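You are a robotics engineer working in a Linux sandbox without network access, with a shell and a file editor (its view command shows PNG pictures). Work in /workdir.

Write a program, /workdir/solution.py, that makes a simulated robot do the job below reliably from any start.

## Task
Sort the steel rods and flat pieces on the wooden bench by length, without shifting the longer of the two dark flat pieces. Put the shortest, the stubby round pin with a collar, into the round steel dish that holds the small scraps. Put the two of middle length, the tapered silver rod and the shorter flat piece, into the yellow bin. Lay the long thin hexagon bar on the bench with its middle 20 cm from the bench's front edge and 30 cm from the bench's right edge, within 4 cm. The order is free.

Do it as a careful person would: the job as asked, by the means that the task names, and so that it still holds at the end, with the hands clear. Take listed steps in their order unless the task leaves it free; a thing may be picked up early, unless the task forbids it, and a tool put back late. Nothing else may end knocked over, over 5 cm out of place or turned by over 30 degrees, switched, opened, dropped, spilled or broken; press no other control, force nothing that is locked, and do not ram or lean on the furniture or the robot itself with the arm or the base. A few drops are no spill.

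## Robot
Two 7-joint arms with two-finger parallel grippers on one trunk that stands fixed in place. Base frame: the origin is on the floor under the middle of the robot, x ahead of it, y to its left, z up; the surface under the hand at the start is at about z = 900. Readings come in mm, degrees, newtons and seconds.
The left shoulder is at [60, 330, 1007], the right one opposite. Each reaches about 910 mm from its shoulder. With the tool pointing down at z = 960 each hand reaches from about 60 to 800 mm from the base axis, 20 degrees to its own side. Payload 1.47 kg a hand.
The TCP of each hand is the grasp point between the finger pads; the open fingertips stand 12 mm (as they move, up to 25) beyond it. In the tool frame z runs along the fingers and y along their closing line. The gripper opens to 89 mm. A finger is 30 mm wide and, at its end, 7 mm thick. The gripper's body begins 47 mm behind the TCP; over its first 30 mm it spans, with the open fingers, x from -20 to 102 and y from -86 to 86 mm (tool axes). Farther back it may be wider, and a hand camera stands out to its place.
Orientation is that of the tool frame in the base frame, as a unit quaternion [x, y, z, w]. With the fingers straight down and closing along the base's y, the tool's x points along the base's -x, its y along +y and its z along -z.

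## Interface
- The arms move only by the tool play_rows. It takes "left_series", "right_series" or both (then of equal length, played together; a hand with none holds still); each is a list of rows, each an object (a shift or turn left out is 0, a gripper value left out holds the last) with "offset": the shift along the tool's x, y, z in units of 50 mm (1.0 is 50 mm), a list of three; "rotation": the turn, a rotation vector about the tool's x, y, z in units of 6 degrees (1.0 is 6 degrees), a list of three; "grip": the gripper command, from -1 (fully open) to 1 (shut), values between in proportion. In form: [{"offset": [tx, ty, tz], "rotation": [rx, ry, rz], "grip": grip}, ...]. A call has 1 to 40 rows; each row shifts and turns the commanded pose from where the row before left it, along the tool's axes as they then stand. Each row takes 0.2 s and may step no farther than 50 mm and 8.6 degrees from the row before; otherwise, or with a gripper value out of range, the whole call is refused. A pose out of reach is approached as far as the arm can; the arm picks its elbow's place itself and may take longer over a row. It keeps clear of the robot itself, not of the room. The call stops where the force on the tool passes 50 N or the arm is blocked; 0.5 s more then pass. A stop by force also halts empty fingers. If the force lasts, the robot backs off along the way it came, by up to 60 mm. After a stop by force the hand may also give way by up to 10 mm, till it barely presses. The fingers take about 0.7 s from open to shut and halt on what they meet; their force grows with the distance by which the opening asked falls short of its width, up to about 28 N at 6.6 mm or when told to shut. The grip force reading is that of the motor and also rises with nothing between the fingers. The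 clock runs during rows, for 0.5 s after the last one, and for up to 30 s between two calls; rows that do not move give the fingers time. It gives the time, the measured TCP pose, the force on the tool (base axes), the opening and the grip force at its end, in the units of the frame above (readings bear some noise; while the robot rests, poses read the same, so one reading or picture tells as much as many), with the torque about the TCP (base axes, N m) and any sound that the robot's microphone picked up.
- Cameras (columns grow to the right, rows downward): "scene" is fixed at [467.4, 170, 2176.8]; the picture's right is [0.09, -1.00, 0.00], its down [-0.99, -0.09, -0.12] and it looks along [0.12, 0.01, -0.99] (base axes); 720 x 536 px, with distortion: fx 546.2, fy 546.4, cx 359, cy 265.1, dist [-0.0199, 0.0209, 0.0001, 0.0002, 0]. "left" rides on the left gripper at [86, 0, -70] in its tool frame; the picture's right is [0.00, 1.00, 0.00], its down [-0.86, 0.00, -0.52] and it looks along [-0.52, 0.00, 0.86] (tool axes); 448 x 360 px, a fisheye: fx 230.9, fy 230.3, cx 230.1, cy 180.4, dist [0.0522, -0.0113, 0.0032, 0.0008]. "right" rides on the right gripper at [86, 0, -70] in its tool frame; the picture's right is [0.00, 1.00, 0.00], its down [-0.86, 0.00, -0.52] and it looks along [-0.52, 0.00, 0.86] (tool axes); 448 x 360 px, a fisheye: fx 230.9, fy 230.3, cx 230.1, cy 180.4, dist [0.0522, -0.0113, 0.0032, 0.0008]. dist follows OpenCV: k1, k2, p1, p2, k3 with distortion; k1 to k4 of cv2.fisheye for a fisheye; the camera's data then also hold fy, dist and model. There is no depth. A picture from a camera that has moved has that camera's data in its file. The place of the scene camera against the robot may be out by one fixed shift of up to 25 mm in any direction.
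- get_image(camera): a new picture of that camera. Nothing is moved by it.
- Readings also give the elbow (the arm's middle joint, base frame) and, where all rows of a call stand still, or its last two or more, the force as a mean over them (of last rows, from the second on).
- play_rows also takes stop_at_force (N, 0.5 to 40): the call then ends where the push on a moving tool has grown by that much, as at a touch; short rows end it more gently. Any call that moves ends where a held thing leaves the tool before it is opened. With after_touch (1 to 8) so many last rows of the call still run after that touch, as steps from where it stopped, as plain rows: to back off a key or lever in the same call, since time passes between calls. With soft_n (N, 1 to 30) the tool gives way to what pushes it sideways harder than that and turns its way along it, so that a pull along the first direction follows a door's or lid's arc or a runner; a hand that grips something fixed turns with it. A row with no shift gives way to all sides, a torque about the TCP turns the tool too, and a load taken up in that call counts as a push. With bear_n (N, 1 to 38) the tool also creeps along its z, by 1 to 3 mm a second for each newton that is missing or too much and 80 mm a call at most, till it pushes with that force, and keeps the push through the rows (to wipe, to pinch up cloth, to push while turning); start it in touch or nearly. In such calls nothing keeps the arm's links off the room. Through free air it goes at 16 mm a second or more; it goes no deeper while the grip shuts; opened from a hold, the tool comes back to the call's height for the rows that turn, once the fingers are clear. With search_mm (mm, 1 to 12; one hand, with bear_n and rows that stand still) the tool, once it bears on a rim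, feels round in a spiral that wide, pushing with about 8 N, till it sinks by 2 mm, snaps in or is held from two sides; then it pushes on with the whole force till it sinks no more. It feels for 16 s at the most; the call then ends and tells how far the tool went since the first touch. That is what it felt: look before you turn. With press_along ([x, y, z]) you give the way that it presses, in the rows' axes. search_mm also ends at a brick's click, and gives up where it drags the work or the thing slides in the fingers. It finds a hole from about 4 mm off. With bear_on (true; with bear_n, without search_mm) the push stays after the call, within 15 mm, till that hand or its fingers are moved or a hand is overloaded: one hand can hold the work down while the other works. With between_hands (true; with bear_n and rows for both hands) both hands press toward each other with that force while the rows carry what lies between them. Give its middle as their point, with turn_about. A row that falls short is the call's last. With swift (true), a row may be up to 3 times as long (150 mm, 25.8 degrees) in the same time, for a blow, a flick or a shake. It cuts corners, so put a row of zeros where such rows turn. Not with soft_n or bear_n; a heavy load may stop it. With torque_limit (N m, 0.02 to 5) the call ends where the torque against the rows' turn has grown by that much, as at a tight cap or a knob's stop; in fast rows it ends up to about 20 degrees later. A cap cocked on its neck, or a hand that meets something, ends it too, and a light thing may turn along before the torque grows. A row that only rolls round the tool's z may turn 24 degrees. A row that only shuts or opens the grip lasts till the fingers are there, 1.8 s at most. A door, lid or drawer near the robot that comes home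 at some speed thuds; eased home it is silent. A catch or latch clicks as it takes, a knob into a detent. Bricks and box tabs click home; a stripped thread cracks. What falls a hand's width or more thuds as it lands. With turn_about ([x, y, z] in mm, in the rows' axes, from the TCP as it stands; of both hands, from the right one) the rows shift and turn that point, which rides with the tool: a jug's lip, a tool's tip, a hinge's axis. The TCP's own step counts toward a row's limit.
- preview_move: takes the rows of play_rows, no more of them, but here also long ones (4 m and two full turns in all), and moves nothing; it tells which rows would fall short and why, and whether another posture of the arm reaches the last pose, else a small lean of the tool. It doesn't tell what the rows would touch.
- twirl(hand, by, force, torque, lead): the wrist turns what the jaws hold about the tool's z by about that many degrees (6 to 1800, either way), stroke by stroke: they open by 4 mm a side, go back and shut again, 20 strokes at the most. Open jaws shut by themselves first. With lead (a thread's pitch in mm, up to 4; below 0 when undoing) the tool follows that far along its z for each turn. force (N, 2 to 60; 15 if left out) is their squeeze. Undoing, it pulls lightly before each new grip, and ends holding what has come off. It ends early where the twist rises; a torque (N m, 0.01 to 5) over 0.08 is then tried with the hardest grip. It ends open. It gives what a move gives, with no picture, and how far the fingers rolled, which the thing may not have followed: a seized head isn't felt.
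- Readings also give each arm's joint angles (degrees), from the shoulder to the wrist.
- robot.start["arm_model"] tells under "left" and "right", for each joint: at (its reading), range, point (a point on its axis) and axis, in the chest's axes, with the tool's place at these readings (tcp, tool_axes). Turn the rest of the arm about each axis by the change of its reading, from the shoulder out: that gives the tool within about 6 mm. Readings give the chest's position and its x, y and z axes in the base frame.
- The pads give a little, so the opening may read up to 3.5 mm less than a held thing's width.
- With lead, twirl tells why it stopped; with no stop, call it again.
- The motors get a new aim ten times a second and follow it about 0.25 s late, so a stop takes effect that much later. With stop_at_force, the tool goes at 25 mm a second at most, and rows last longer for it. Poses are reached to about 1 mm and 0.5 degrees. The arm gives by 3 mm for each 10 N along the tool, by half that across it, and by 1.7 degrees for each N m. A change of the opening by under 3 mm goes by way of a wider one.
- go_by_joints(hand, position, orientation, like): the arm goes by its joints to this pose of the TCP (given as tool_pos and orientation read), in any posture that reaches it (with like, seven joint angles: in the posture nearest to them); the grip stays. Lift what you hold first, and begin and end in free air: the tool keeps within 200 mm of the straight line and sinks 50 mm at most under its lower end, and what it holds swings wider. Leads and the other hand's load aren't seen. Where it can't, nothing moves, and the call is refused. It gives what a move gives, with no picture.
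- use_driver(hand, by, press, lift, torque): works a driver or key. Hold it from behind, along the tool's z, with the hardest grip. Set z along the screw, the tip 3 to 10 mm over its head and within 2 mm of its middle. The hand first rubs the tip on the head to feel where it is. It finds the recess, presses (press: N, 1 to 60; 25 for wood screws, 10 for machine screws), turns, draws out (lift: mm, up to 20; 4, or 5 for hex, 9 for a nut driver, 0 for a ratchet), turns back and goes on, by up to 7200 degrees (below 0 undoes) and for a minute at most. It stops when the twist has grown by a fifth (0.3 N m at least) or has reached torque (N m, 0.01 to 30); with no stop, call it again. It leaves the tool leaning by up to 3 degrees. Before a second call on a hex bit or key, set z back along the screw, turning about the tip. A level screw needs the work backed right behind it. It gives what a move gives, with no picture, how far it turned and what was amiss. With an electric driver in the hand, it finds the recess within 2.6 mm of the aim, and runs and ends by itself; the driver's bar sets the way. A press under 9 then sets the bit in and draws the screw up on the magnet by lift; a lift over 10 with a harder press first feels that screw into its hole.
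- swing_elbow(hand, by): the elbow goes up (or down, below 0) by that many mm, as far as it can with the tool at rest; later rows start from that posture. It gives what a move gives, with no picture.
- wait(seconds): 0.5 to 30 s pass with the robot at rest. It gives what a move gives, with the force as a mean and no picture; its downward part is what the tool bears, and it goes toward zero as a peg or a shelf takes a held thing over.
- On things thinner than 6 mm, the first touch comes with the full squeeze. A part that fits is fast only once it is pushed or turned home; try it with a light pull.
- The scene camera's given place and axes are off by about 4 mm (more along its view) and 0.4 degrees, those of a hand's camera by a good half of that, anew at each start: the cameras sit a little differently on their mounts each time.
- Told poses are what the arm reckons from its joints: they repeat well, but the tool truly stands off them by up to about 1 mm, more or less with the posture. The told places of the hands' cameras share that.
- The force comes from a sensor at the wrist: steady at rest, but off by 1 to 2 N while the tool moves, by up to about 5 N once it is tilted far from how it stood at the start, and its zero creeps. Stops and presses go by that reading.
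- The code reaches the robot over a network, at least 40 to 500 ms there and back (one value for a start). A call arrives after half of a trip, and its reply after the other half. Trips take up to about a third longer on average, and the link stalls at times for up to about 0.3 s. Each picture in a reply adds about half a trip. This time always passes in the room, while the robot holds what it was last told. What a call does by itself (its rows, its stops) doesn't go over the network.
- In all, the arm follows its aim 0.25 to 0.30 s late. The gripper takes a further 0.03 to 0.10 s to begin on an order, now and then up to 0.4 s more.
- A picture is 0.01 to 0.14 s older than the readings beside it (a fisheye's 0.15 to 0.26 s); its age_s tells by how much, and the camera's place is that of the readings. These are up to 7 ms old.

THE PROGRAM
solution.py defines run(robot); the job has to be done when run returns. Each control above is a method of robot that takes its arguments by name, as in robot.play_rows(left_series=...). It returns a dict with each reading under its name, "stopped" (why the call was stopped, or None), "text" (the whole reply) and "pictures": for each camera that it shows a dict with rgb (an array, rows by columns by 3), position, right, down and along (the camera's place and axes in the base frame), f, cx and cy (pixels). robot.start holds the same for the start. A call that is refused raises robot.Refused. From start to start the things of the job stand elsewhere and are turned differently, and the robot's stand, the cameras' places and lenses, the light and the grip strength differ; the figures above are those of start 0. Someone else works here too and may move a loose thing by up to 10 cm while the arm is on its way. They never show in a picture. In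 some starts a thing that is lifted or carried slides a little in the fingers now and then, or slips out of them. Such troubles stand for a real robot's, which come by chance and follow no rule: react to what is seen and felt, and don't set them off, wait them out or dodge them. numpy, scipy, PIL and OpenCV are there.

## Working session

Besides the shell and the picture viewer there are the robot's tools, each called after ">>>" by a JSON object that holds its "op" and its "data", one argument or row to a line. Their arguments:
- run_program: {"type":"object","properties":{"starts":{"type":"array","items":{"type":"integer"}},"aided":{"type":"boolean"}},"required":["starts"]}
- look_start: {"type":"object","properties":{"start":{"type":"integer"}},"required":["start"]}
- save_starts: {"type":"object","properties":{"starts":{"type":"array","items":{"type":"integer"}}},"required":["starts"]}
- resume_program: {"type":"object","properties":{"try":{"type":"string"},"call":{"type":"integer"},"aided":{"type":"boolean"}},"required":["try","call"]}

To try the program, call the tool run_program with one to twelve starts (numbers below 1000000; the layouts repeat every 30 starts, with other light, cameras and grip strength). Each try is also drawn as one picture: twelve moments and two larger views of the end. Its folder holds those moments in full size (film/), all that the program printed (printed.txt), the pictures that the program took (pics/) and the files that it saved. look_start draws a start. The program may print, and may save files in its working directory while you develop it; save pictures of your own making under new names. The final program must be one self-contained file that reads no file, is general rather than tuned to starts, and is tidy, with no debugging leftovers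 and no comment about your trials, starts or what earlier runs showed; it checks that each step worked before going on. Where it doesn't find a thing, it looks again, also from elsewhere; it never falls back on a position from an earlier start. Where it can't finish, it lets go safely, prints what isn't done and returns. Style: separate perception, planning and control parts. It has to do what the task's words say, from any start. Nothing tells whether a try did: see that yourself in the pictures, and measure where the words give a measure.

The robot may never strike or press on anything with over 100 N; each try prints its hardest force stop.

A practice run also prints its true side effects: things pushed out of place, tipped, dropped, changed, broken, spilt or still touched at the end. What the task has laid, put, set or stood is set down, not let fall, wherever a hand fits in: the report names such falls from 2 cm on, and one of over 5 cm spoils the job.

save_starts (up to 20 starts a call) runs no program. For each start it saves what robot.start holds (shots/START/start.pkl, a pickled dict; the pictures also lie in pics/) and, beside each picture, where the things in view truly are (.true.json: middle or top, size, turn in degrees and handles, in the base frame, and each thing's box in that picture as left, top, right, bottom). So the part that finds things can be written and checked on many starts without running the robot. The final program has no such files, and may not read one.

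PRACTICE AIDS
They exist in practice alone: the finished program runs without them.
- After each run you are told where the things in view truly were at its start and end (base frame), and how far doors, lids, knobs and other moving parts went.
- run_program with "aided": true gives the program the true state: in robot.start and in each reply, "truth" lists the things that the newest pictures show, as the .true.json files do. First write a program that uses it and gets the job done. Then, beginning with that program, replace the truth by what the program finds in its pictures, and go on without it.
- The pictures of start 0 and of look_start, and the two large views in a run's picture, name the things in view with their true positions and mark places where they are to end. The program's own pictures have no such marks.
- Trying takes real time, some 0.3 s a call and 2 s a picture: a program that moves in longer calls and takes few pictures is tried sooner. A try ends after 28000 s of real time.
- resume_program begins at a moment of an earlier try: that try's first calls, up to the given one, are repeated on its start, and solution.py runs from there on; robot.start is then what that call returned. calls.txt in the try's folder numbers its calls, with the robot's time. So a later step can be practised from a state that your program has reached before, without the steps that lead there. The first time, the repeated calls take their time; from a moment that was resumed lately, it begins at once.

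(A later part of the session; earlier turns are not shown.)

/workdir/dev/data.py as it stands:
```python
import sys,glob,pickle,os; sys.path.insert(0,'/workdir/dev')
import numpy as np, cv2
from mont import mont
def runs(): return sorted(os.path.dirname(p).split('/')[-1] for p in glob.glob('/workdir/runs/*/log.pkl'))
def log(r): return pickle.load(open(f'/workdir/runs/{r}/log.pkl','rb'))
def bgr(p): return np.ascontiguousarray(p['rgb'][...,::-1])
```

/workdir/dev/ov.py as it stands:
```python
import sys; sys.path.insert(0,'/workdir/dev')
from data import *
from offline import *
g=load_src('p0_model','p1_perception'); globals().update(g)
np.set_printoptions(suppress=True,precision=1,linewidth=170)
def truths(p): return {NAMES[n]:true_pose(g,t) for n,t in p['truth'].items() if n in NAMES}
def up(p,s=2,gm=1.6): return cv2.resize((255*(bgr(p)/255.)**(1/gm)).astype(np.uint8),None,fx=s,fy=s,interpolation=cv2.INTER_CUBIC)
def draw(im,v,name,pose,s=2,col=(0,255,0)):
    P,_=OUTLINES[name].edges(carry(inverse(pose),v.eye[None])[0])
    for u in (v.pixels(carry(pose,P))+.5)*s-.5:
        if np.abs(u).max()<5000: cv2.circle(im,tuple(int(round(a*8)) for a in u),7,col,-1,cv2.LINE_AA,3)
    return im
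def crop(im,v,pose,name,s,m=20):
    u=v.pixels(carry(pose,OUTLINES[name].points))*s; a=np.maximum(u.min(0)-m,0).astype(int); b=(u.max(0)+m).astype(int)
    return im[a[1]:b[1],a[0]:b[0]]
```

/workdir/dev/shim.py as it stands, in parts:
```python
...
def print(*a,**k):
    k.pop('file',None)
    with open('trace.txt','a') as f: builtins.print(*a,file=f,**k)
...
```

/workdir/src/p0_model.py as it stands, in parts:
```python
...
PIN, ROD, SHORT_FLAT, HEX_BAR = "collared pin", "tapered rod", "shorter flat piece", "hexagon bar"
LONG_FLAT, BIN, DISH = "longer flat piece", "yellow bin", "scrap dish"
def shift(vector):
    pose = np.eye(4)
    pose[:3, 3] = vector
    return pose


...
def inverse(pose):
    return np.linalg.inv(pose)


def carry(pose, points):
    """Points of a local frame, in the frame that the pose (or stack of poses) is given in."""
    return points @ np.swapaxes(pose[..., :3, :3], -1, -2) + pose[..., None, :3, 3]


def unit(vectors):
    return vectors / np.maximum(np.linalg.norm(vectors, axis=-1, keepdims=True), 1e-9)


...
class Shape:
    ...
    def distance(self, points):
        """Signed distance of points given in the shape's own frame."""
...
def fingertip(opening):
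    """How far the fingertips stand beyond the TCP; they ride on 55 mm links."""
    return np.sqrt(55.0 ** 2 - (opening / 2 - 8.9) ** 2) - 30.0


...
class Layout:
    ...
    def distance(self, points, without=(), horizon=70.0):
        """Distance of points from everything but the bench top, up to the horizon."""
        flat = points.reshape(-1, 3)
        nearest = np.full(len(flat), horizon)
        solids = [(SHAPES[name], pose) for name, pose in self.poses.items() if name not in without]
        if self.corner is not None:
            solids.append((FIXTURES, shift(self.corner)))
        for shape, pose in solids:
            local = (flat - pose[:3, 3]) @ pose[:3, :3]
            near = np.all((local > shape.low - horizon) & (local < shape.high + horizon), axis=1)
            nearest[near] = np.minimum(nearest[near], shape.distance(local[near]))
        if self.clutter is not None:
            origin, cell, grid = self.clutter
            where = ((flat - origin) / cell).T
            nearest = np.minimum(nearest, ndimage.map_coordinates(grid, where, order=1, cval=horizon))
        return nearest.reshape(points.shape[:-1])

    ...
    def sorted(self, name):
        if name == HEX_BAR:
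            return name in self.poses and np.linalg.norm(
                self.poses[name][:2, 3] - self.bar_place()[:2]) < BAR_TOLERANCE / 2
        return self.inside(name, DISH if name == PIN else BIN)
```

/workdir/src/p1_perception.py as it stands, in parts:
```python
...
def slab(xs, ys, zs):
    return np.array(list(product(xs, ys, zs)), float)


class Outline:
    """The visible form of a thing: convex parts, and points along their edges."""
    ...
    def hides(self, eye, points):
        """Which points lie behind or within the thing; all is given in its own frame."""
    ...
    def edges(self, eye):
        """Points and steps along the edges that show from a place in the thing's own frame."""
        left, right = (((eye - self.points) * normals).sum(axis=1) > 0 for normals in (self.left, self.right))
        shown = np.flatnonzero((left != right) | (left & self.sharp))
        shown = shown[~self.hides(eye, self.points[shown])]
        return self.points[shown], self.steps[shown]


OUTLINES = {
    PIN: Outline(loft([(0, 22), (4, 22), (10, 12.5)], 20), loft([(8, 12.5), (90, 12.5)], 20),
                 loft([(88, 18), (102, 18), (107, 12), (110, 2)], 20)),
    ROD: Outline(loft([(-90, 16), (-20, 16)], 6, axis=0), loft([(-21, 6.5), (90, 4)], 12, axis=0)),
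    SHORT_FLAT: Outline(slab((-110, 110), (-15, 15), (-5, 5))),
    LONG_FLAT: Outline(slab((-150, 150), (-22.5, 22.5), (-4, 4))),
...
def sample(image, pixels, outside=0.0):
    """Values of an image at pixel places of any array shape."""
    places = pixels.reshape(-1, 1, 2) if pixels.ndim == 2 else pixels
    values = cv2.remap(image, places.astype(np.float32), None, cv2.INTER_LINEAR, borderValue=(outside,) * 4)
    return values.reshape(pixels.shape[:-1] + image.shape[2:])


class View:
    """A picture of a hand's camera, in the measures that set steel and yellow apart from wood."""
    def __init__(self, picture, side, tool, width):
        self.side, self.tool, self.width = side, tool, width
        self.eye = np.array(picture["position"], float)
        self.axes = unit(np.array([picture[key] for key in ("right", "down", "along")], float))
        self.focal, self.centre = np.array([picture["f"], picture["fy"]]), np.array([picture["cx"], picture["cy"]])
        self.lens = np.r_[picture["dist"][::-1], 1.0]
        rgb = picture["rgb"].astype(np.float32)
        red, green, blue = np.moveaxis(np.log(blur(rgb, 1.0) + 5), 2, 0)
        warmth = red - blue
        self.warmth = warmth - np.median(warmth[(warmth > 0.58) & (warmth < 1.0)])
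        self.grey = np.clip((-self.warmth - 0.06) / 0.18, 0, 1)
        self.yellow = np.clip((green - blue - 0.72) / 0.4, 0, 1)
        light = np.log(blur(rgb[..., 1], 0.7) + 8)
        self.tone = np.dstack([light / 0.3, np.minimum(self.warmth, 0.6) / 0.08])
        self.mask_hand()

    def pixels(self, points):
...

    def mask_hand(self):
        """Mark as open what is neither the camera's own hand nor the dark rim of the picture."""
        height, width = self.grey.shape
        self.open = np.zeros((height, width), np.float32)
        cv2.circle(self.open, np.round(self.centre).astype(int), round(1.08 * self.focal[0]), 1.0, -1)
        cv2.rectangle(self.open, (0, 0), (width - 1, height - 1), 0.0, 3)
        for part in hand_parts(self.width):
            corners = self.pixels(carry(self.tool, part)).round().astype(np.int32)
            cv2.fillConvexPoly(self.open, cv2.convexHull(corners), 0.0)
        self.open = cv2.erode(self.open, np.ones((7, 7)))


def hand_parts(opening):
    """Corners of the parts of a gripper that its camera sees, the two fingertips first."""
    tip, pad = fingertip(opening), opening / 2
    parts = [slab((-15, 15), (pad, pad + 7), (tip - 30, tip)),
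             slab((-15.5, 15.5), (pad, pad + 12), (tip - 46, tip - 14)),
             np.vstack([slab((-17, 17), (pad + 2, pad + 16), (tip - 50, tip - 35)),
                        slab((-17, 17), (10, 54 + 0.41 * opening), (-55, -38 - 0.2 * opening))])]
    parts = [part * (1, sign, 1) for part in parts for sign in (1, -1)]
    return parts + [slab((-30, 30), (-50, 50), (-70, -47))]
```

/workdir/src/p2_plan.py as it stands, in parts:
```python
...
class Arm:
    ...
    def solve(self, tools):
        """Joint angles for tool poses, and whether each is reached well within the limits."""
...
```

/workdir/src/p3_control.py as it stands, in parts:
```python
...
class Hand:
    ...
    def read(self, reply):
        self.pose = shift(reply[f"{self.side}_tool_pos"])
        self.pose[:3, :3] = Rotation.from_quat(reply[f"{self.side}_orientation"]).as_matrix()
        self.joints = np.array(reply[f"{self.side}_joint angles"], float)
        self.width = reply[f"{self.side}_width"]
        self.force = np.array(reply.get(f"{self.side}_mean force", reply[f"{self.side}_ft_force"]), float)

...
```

View /workdir/v/a.png

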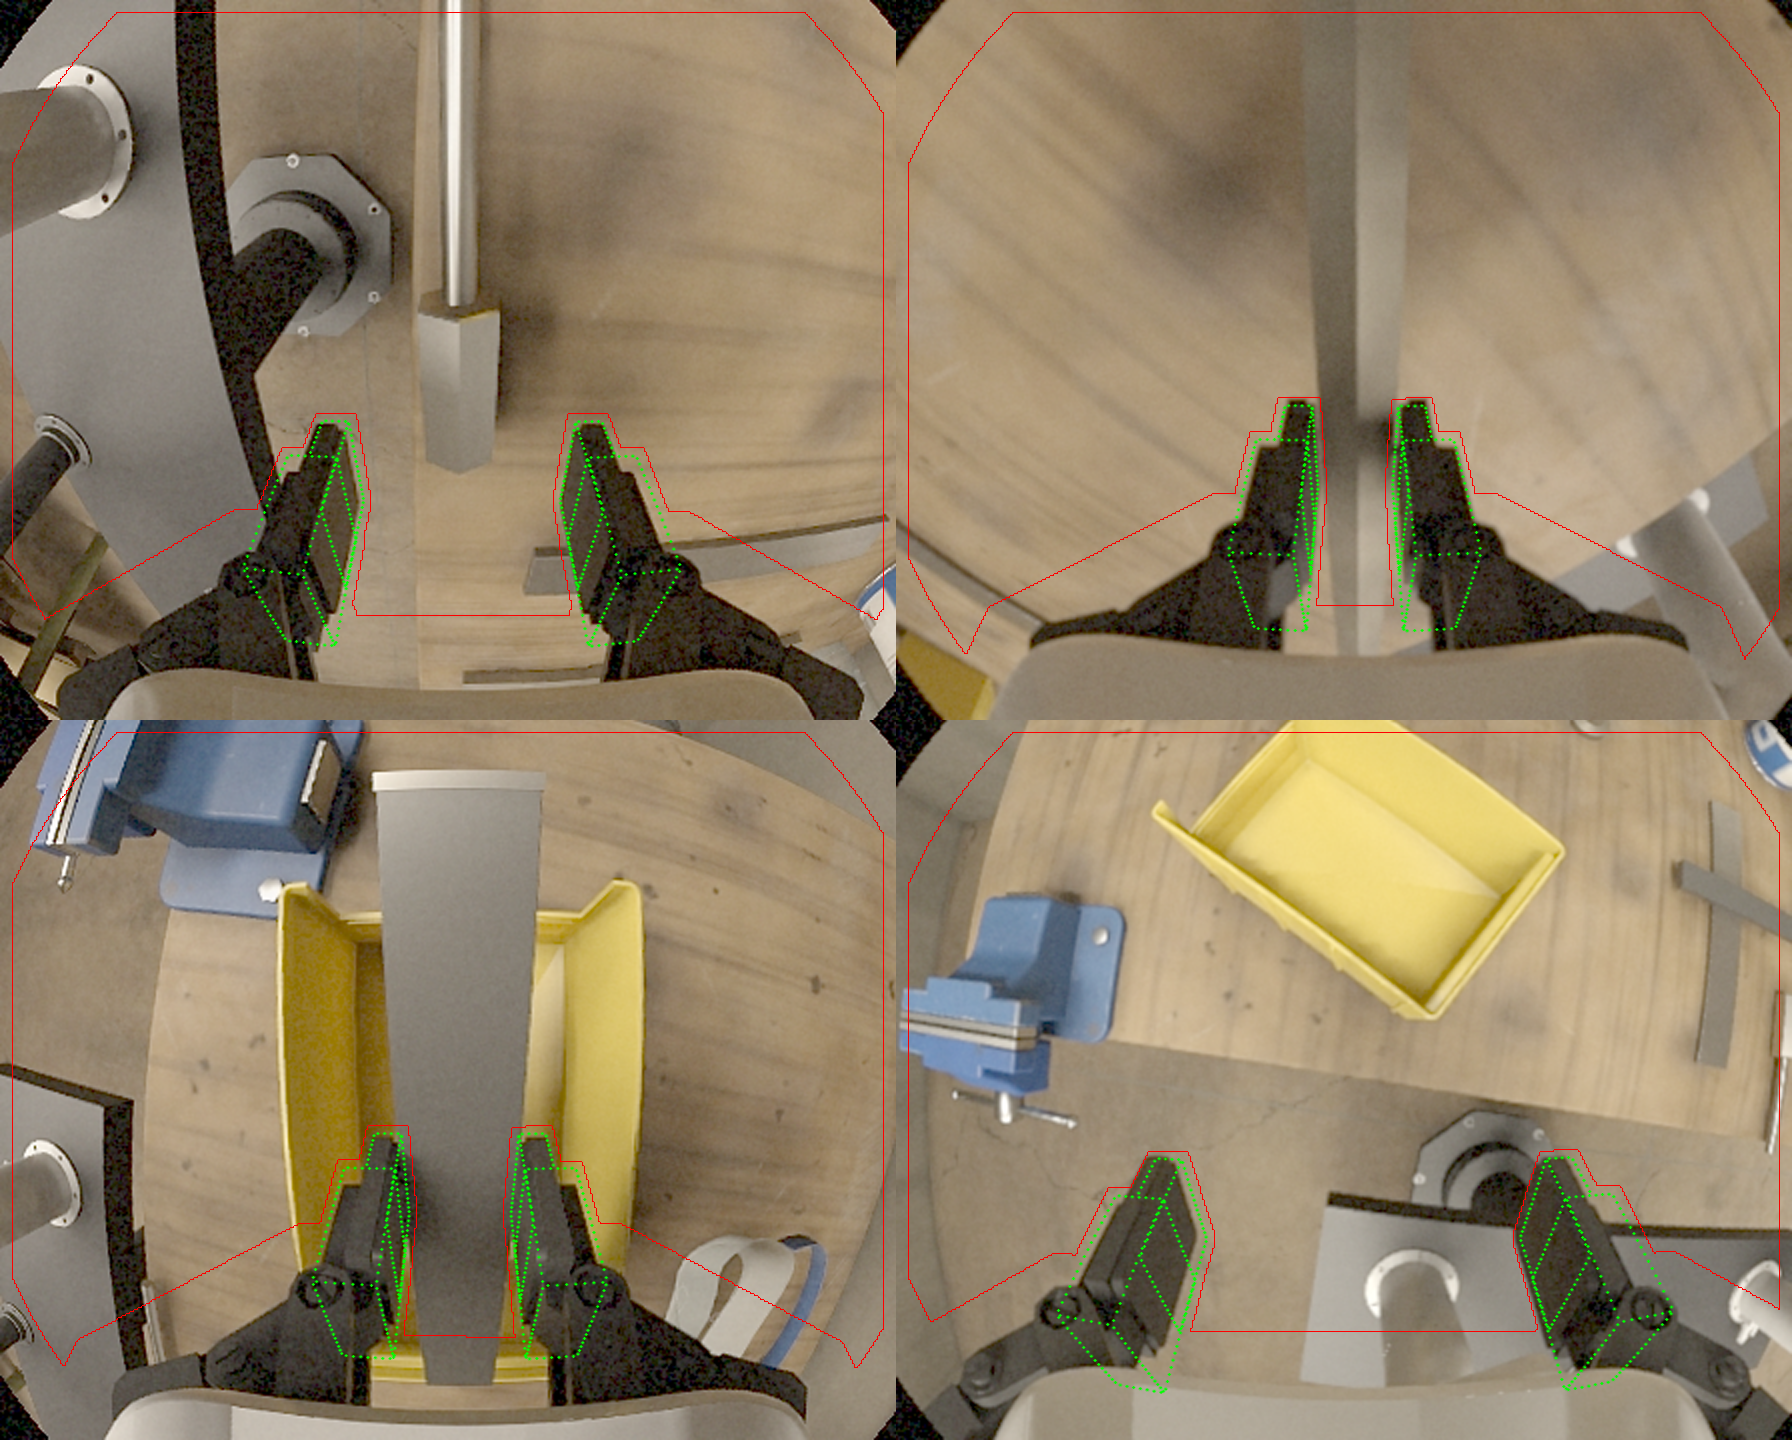

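```bash
cd /workdir; python - <<'E'
s=open('src/p1_perception.py').read()
s=s[:s.index('def hand_parts')]
s+='''def hand_parts(opening):
    """Corners of the parts of a gripper that its camera sees, the two fingertips first."""
    tip, pad = fingertip(opening), opening / 2
    parts = [slab((-15, 15), (pad, pad + 7), (tip - 36, tip)),
             slab((-14, 14), (pad, pad + 11), (tip - 46, tip - 17)),
             np.vstack([slab((-14, 14), (pad + 2, pad + 16), (tip - 50, tip - 38)),
                        slab((-10, 10), (20, 54 + 0.41 * opening), (-55, -38 - 0.2 * opening))])]
    parts = [part * (1, sign, 1) for part in parts for sign in (1, -1)]
    return parts + [slab((-30, 21), (-50, 50), (-70, -47))]


def nudge(amounts):
    """The pose of a small shift (mm) and turn (degrees), given as six numbers."""
    pose = shift(amounts[:3])
    pose[:3, :3] = Rotation.from_rotvec(amounts[3:], degrees=True).as_matrix()
    return pose


class Match:
    """The edges that a thing would show at a pose, and the contrast found across them."""

    STEP = 0.75     # pixels between the samples across an edge

    def __init__(self, outline, pose, views, others=(), reach=4.0, channel="tone", masked=True):
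        self.pose, self.offsets = pose, np.arange(-round(reach / self.STEP), round(reach / self.STEP) + 1) * self.STEP
        across = np.r_[self.offsets[:2] - 2 * self.STEP, self.offsets, self.offsets[-2:] + 2 * self.STEP]
        self.parts, contrasts, lengths = [], [np.zeros((0, len(self.offsets)))], [np.zeros(0)]
        for view in views:
            if view.facing(pose[:3, 3]) < 0.1:
                continue
            points, steps = outline.edges(local(pose, view.eye))
            points, steps = carry(pose, points), steps @ pose[:3, :3].T
            pixels = view.pixels(points)
            shown = sample(view.open, pixels) > 0.5 if masked and len(points) else np.ones(len(points), bool)
            for other, where in others:
                shown[shown] = ~other.hides(local(where, view.eye), local(where, points[shown]))
            if not shown.any():
                continue
            points, pixels = points[shown], pixels[shown]
            along = view.pixels(points + steps[shown]) - pixels
            normals = unit(along[:, ::-1] * (1, -1))
            tones = np.atleast_3d(sample(getattr(view, channel), pixels[:, None] + across[:, None] * normals[:, None]))
            contrasts.append(np.linalg.norm(tones[:, 4:] - tones[:, :-4], axis=2))
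            lengths.append(np.linalg.norm(along, axis=1))
            self.parts.append((view, points, pixels, normals))
        contrast, self.lengths = np.vstack(contrasts), np.concatenate(lengths)
        peak = ndimage.maximum_filter1d(contrast, 7, axis=1) + 1e-6
        self.evidence = contrast ** 2 / (1 + contrast ** 2) * (contrast / peak) ** 4

    def support(self):
        """Mean evidence of an edge right at the expected place, from 0 to 1."""
        near = self.evidence[:, np.abs(self.offsets) < 1.0].max(axis=1)
        return near @ self.lengths / (self.lengths.sum() + 1e-6)

    def correction(self, pivot, play, done):
        """The small move about a pivot that lays the edges best on the contrast. Play is the
        usual size of each of its six parts, of which some is already done."""
        moves = [pivot @ nudge(unit_move) @ inverse(pivot) for unit_move in 0.1 * np.eye(6)]
        rates = np.vstack([np.stack([((view.pixels(carry(move, points)) - pixels) * normals).sum(axis=1)
                                     for move in moves], axis=1) for view, points, pixels, normals in self.parts]) * 10
        stiffness, amounts = 1 / (np.square(play) + 1e-6), np.zeros(6)
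        for spread in np.geomspace(self.offsets[-1] / 2, 1.0, 6).repeat(2):
            likely = self.evidence * np.exp(-0.5 * ((self.offsets - (rates @ amounts)[:, None]) / spread) ** 2)
            total = likely.sum(axis=1) + 1e-9
            weights = total / (total + 0.5) * self.lengths / (40 * spread)
            amounts = np.linalg.solve(rates.T @ (weights[:, None] * rates) + np.diag(stiffness),
                                      rates.T @ (weights * (likely @ self.offsets) / total) - stiffness * done)
        return amounts


def fit(outline, pose, views, play, others=(), pivot=None, reaches=(9, 5, 4), **options):
    """Move a pose, within its play about a pivot, until the outline lies on the edges seen."""
    pivot = pose if pivot is None else pivot
    held, done = inverse(pivot) @ pose, np.zeros(6)
    for reach in reaches:
        match = Match(outline, pivot @ nudge(done) @ held, views, others, reach, **options)
        if not match.parts:
            return match
        done += match.correction(pivot @ nudge(done), play, done)
    return Match(outline, pivot @ nudge(done) @ held, views, others, **options)
'''
s=s.replace('''    def mask_hand(self):''','''    def facing(self, points):
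        return unit(points - self.eye) @ self.axes[2]

    def mask_hand(self):''')
s=s.replace("        self.mask_hand()\n","        self.yellow_tone = self.yellow / 0.25\n        self.mask_hand()\n")
open('src/p1_perception.py','w').write(s)
s=open('src/p0_model.py').read()
s=s.replace('''def unit(vectors):''','''def local(pose, points):
    """Points of the outer frame, in the pose's own frame."""
    return (points - pose[:3, 3]) @ pose[:3, :3]


def unit(vectors):''')
s=s.replace('''            local = (flat - pose[:3, 3]) @ pose[:3, :3]
            near = np.all((local > shape.low - horizon) & (local < shape.high + horizon), axis=1)
            nearest[near] = np.minimum(nearest[near], shape.distance(local[near]))''','''            own = local(pose, flat)
            near = np.all((own > shape.low - horizon) & (own < shape.high + horizon), axis=1)
            nearest[near] = np.minimum(nearest[near], shape.distance(own[near]))''')
open('src/p0_model.py','w').write(s)
E
cat > /tmp/a.py <<'E'
import sys,time; sys.path.insert(0,'/workdir/dev')
from ov import *
O=Outline(*hand_parts(88.7)[:2],spacing=1.5)
rng=np.random.default_rng(0); E={}
for r in runs():
    e=[e for e in log(r) if e['what']=='survey'][0]; V=[View(*a) for a in e['views']]
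    T={}
    for a in e['views']: T.update(truths(a[0]))
    off={}
    for side in ('left','right'):
        d=[(inverse(v.tool)@fit(O,v.tool,[v],(3,3,3,0,0,0),reaches=(12,6,4),masked=False).pose)[:3,3] for v in V if v.side==side]
        off[side]=np.median(d,0); print(r,side,off[side],np.std(d,0),end=' ')
    print()
    for cal in (0,1):
        if cal:
            for v in V: v.eye=v.eye-v.tool[:3,:3]@off[v.side]; v.mask_hand()
        for n,p in T.items():
            play=(20,20,8,0,4,10) if n in(ROD,SHORT_FLAT,HEX_BAR,LONG_FLAT) else (20,20,0,0,0,10*(n==BIN))
            t=time.time()
            m=fit(OUTLINES[n],p@nudge(rng.normal(size=6)*(3,3,0,0,0,1.5)),V,play,[(OUTLINES[k],q) for k,q in T.items() if k!=n],channel='yellow_tone' if n==BIN else 'tone')
            d=inverse(p)@m.pose; E.setdefault((n,cal),[]).append([*d[:3,3],*Rotation.from_matrix(d[:3,:3]).as_rotvec(degrees=True)[1:],m.support()*100,m.lengths.sum(),(time.time()-t)*1000])
for k in sorted(E):
    e=np.array(E[k]); print(k,'mean',e.mean(0),'sd',e.std(0)[:6],'max',np.abs(e).max(0)[:5],'min',e.min(0)[5:7])
E
python /tmp/a.py
```

```text
006_start0 left [ 1.4  2.4 -2. ] [0.7 0.3 0.1] 006_start0 right [-0.5 -1.  -3.5] [0.3 0.2 0.1] 
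007_start1 left [-0.4 -1.  -2.2] [0.3 0.2 0.5] 007_start1 right [ 0.8  1.4 -0.1] [0.3 0.2 0.4] 
007_start2 left [-2.8 -2.1 -2.7] [0.7 0.4 0.5] 007_start2 right [ 1.5  0.  -1.8] [0.3 0.5 0.3] 
007_start3 left [ 0.7  2.6 -2.3] [0.7 0.5 0.6] 007_start3 right [ 2.   1.8 -2.4] [0.1 0.4 0.2] 
007_start4 left [-1.8  0.2 -3.4] [0.4 0.2 0.4] 007_start4 right [-0.2 -1.3 -3.9] [0.2 0.2 0.3] 
007_start5 left [-2.2 -1.6 -3.3] [0.4 0.4 0.4] 007_start5 right [ 0.7 -0.9 -3.1] [0.5 0.1 0.2] 
007_start6 left [ 2.9 -2.1 -2.7] [0.3 0.5 0.2] 007_start6 right [ 1.  -2.2 -4.4] [0.3 0.3 0.1] 
008_start1 left [-0.3 -1.  -2.1] [0.4 0.5 0.4] 008_start1 right [0.7 1.5 0.3] [0.2 0.6 0.5] 
008_start10 left [-0.2  1.1 -1. ] [0.9 0.2 0.2] 008_start10 right [ 2.8  0.8 -6.5] [0.3 0.1 0.4] 
008_start11 left [-1.2 -2.  -3.6] [0.6 0.3 0.3] 008_start11 right [ 2.2  0.4 -1.4] [0.4 0.6 0.3] 
008_start12 left [ 1.4 -0.6 -1.9] [0.5 0.3 0.1] 008_start12 right [ 1.1 -2.  -2.6] [0.1 0.3 0.2] 
008_start13 left [-0.7  0.2 -2.2] [0.4 0.  0.4] 008_start13 right [0.3 0.3 2.2] [0.3 0.3 0.6] 
008_start14 left [-0.4  2.1  1.4] [0.5 0.2 0.1] 008_start14 right [-1.4 -0.7 -3.1] [0.1 0.1 0.4] 
008_start8 left [-1.9  3.6 -2.8] [2.2 1.3 1.1] 008_start8 right [ 2.1 -2.  -3.4] [0.4 0.3 0.3] 
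008_start9 left [-0.1 -1.9 -1.2] [0.7 0.2 0.2] 008_start9 right [-1.8 -1.5 -2.3] [0.1 0.2 0.6] 
('collared pin', 0) mean [  0.    0.6   0.   -0.    0.1  62.6 826.   48.7] sd [2.3 1.7 0.  0.  1.2 5.3] max [4.  3.4 0.  0.  2.5] min [ 54.9 569.9]
('collared pin', 1) mean [  1.    0.5   0.   -0.    0.4  68.8 820.   45.9] sd [1.2 1.1 0.  0.  1.2 3.7] max [2.5 2.8 0.  0.  2.9] min [ 60.1 574.8]
('hexagon bar', 0) mean [  -0.3   -1.    -1.8    0.     0.1   61.8 3151.3   70. ] sd [1.2 1.6 2.6 0.5 0.2 4.1] max [2.4 3.9 5.9 1.1 0.8] min [  54.5 2319.8]
('hexagon bar', 1) mean [  -1.    -0.4   -4.1    0.     0.    61.9 3188.3   73.5] sd [1.  1.  1.1 0.5 0.4 4.6] max [2.5 2.1 6.9 1.6 1. ] min [  53.8 2427.2]
('longer flat piece', 0) mean [   0.1   -1.2    0.1   -0.    -0.1   74.3 1922.    56.4] sd [1.6 1.7 3.1 0.3 0.2 3.7] max [2.8 3.1 8.4 0.6 0.3] min [  65.2 1453.7]
('longer flat piece', 1) mean [  -1.    -0.8   -2.1   -0.    -0.1   75.8 1934.4   60.2] sd [1.  1.  1.4 0.3 0.1 3. ] max [2.6 2.6 4.  0.6 0.3] min [  68.7 1427.2]
('scrap dish', 0) mean [  -0.8    0.3    0.    -0.    -0.1   57.9 1865.5   55.4] sd [1.9 1.8 0.  0.  1.  3.5] max [4.1 3.8 0.  0.  2.1] min [  53.7 1512.3]
('scrap dish', 1) mean [   0.4   -0.1   -0.    -0.     0.1   58.4 1869.9   52.4] sd [0.9 1.4 0.  0.  1.5 2.9] max [2.  3.5 0.  0.  3. ] min [  54.3 1514.1]
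('shorter flat piece', 0) mean [  -1.    -0.1   -0.6    0.     0.2   74.5 1530.6   51.6] sd [1.4 1.6 3.1 0.9 0.4 6. ] max [3.5 3.3 6.9 2.7 0.7] min [  60.9 1206.5]
('shorter flat piece', 1) mean [  -0.4    0.6   -2.7   -0.     0.    79.2 1556.2   53.4] sd [0.8 1.1 1.3 0.6 0.2 4.6] max [1.6 2.3 5.5 2.1 0.6] min [  68.2 1290.3]
('tapered rod', 0) mean [ -0.3   0.   -0.8  -0.5  -0.   72.3 848.8  40.5] sd [2.1 1.6 2.6 0.6 1.1 6.3] max [4.1 3.1 6.9 1.9 1.6] min [ 59.6 584.5]
('tapered rod', 1) mean [ -0.1   0.3  -3.3  -0.6  -0.1  74.7 859.7  37.6] sd [1.2 1.1 1.5 0.5 1.  4.3] max [2.  2.1 5.9 1.5 1.6] min [ 64.2 592.3]
('yellow bin', 0) mean [   1.5   -0.3   -0.    -0.     0.3   37.7 3166.    57.3] sd [2.1 1.7 0.  0.  0.6 2.9] max [4.5 3.8 0.  0.  1.9] min [  33.1 2206.7]
('yellow bin', 1) mean [   0.5   -0.2   -0.    -0.     0.4   37.6 3209.8   54. ] sd [2.  1.9 0.  0.  0.6 3.7] max [4.  3.4 0.  0.  1.6] min [  29.7 2229.5]
```

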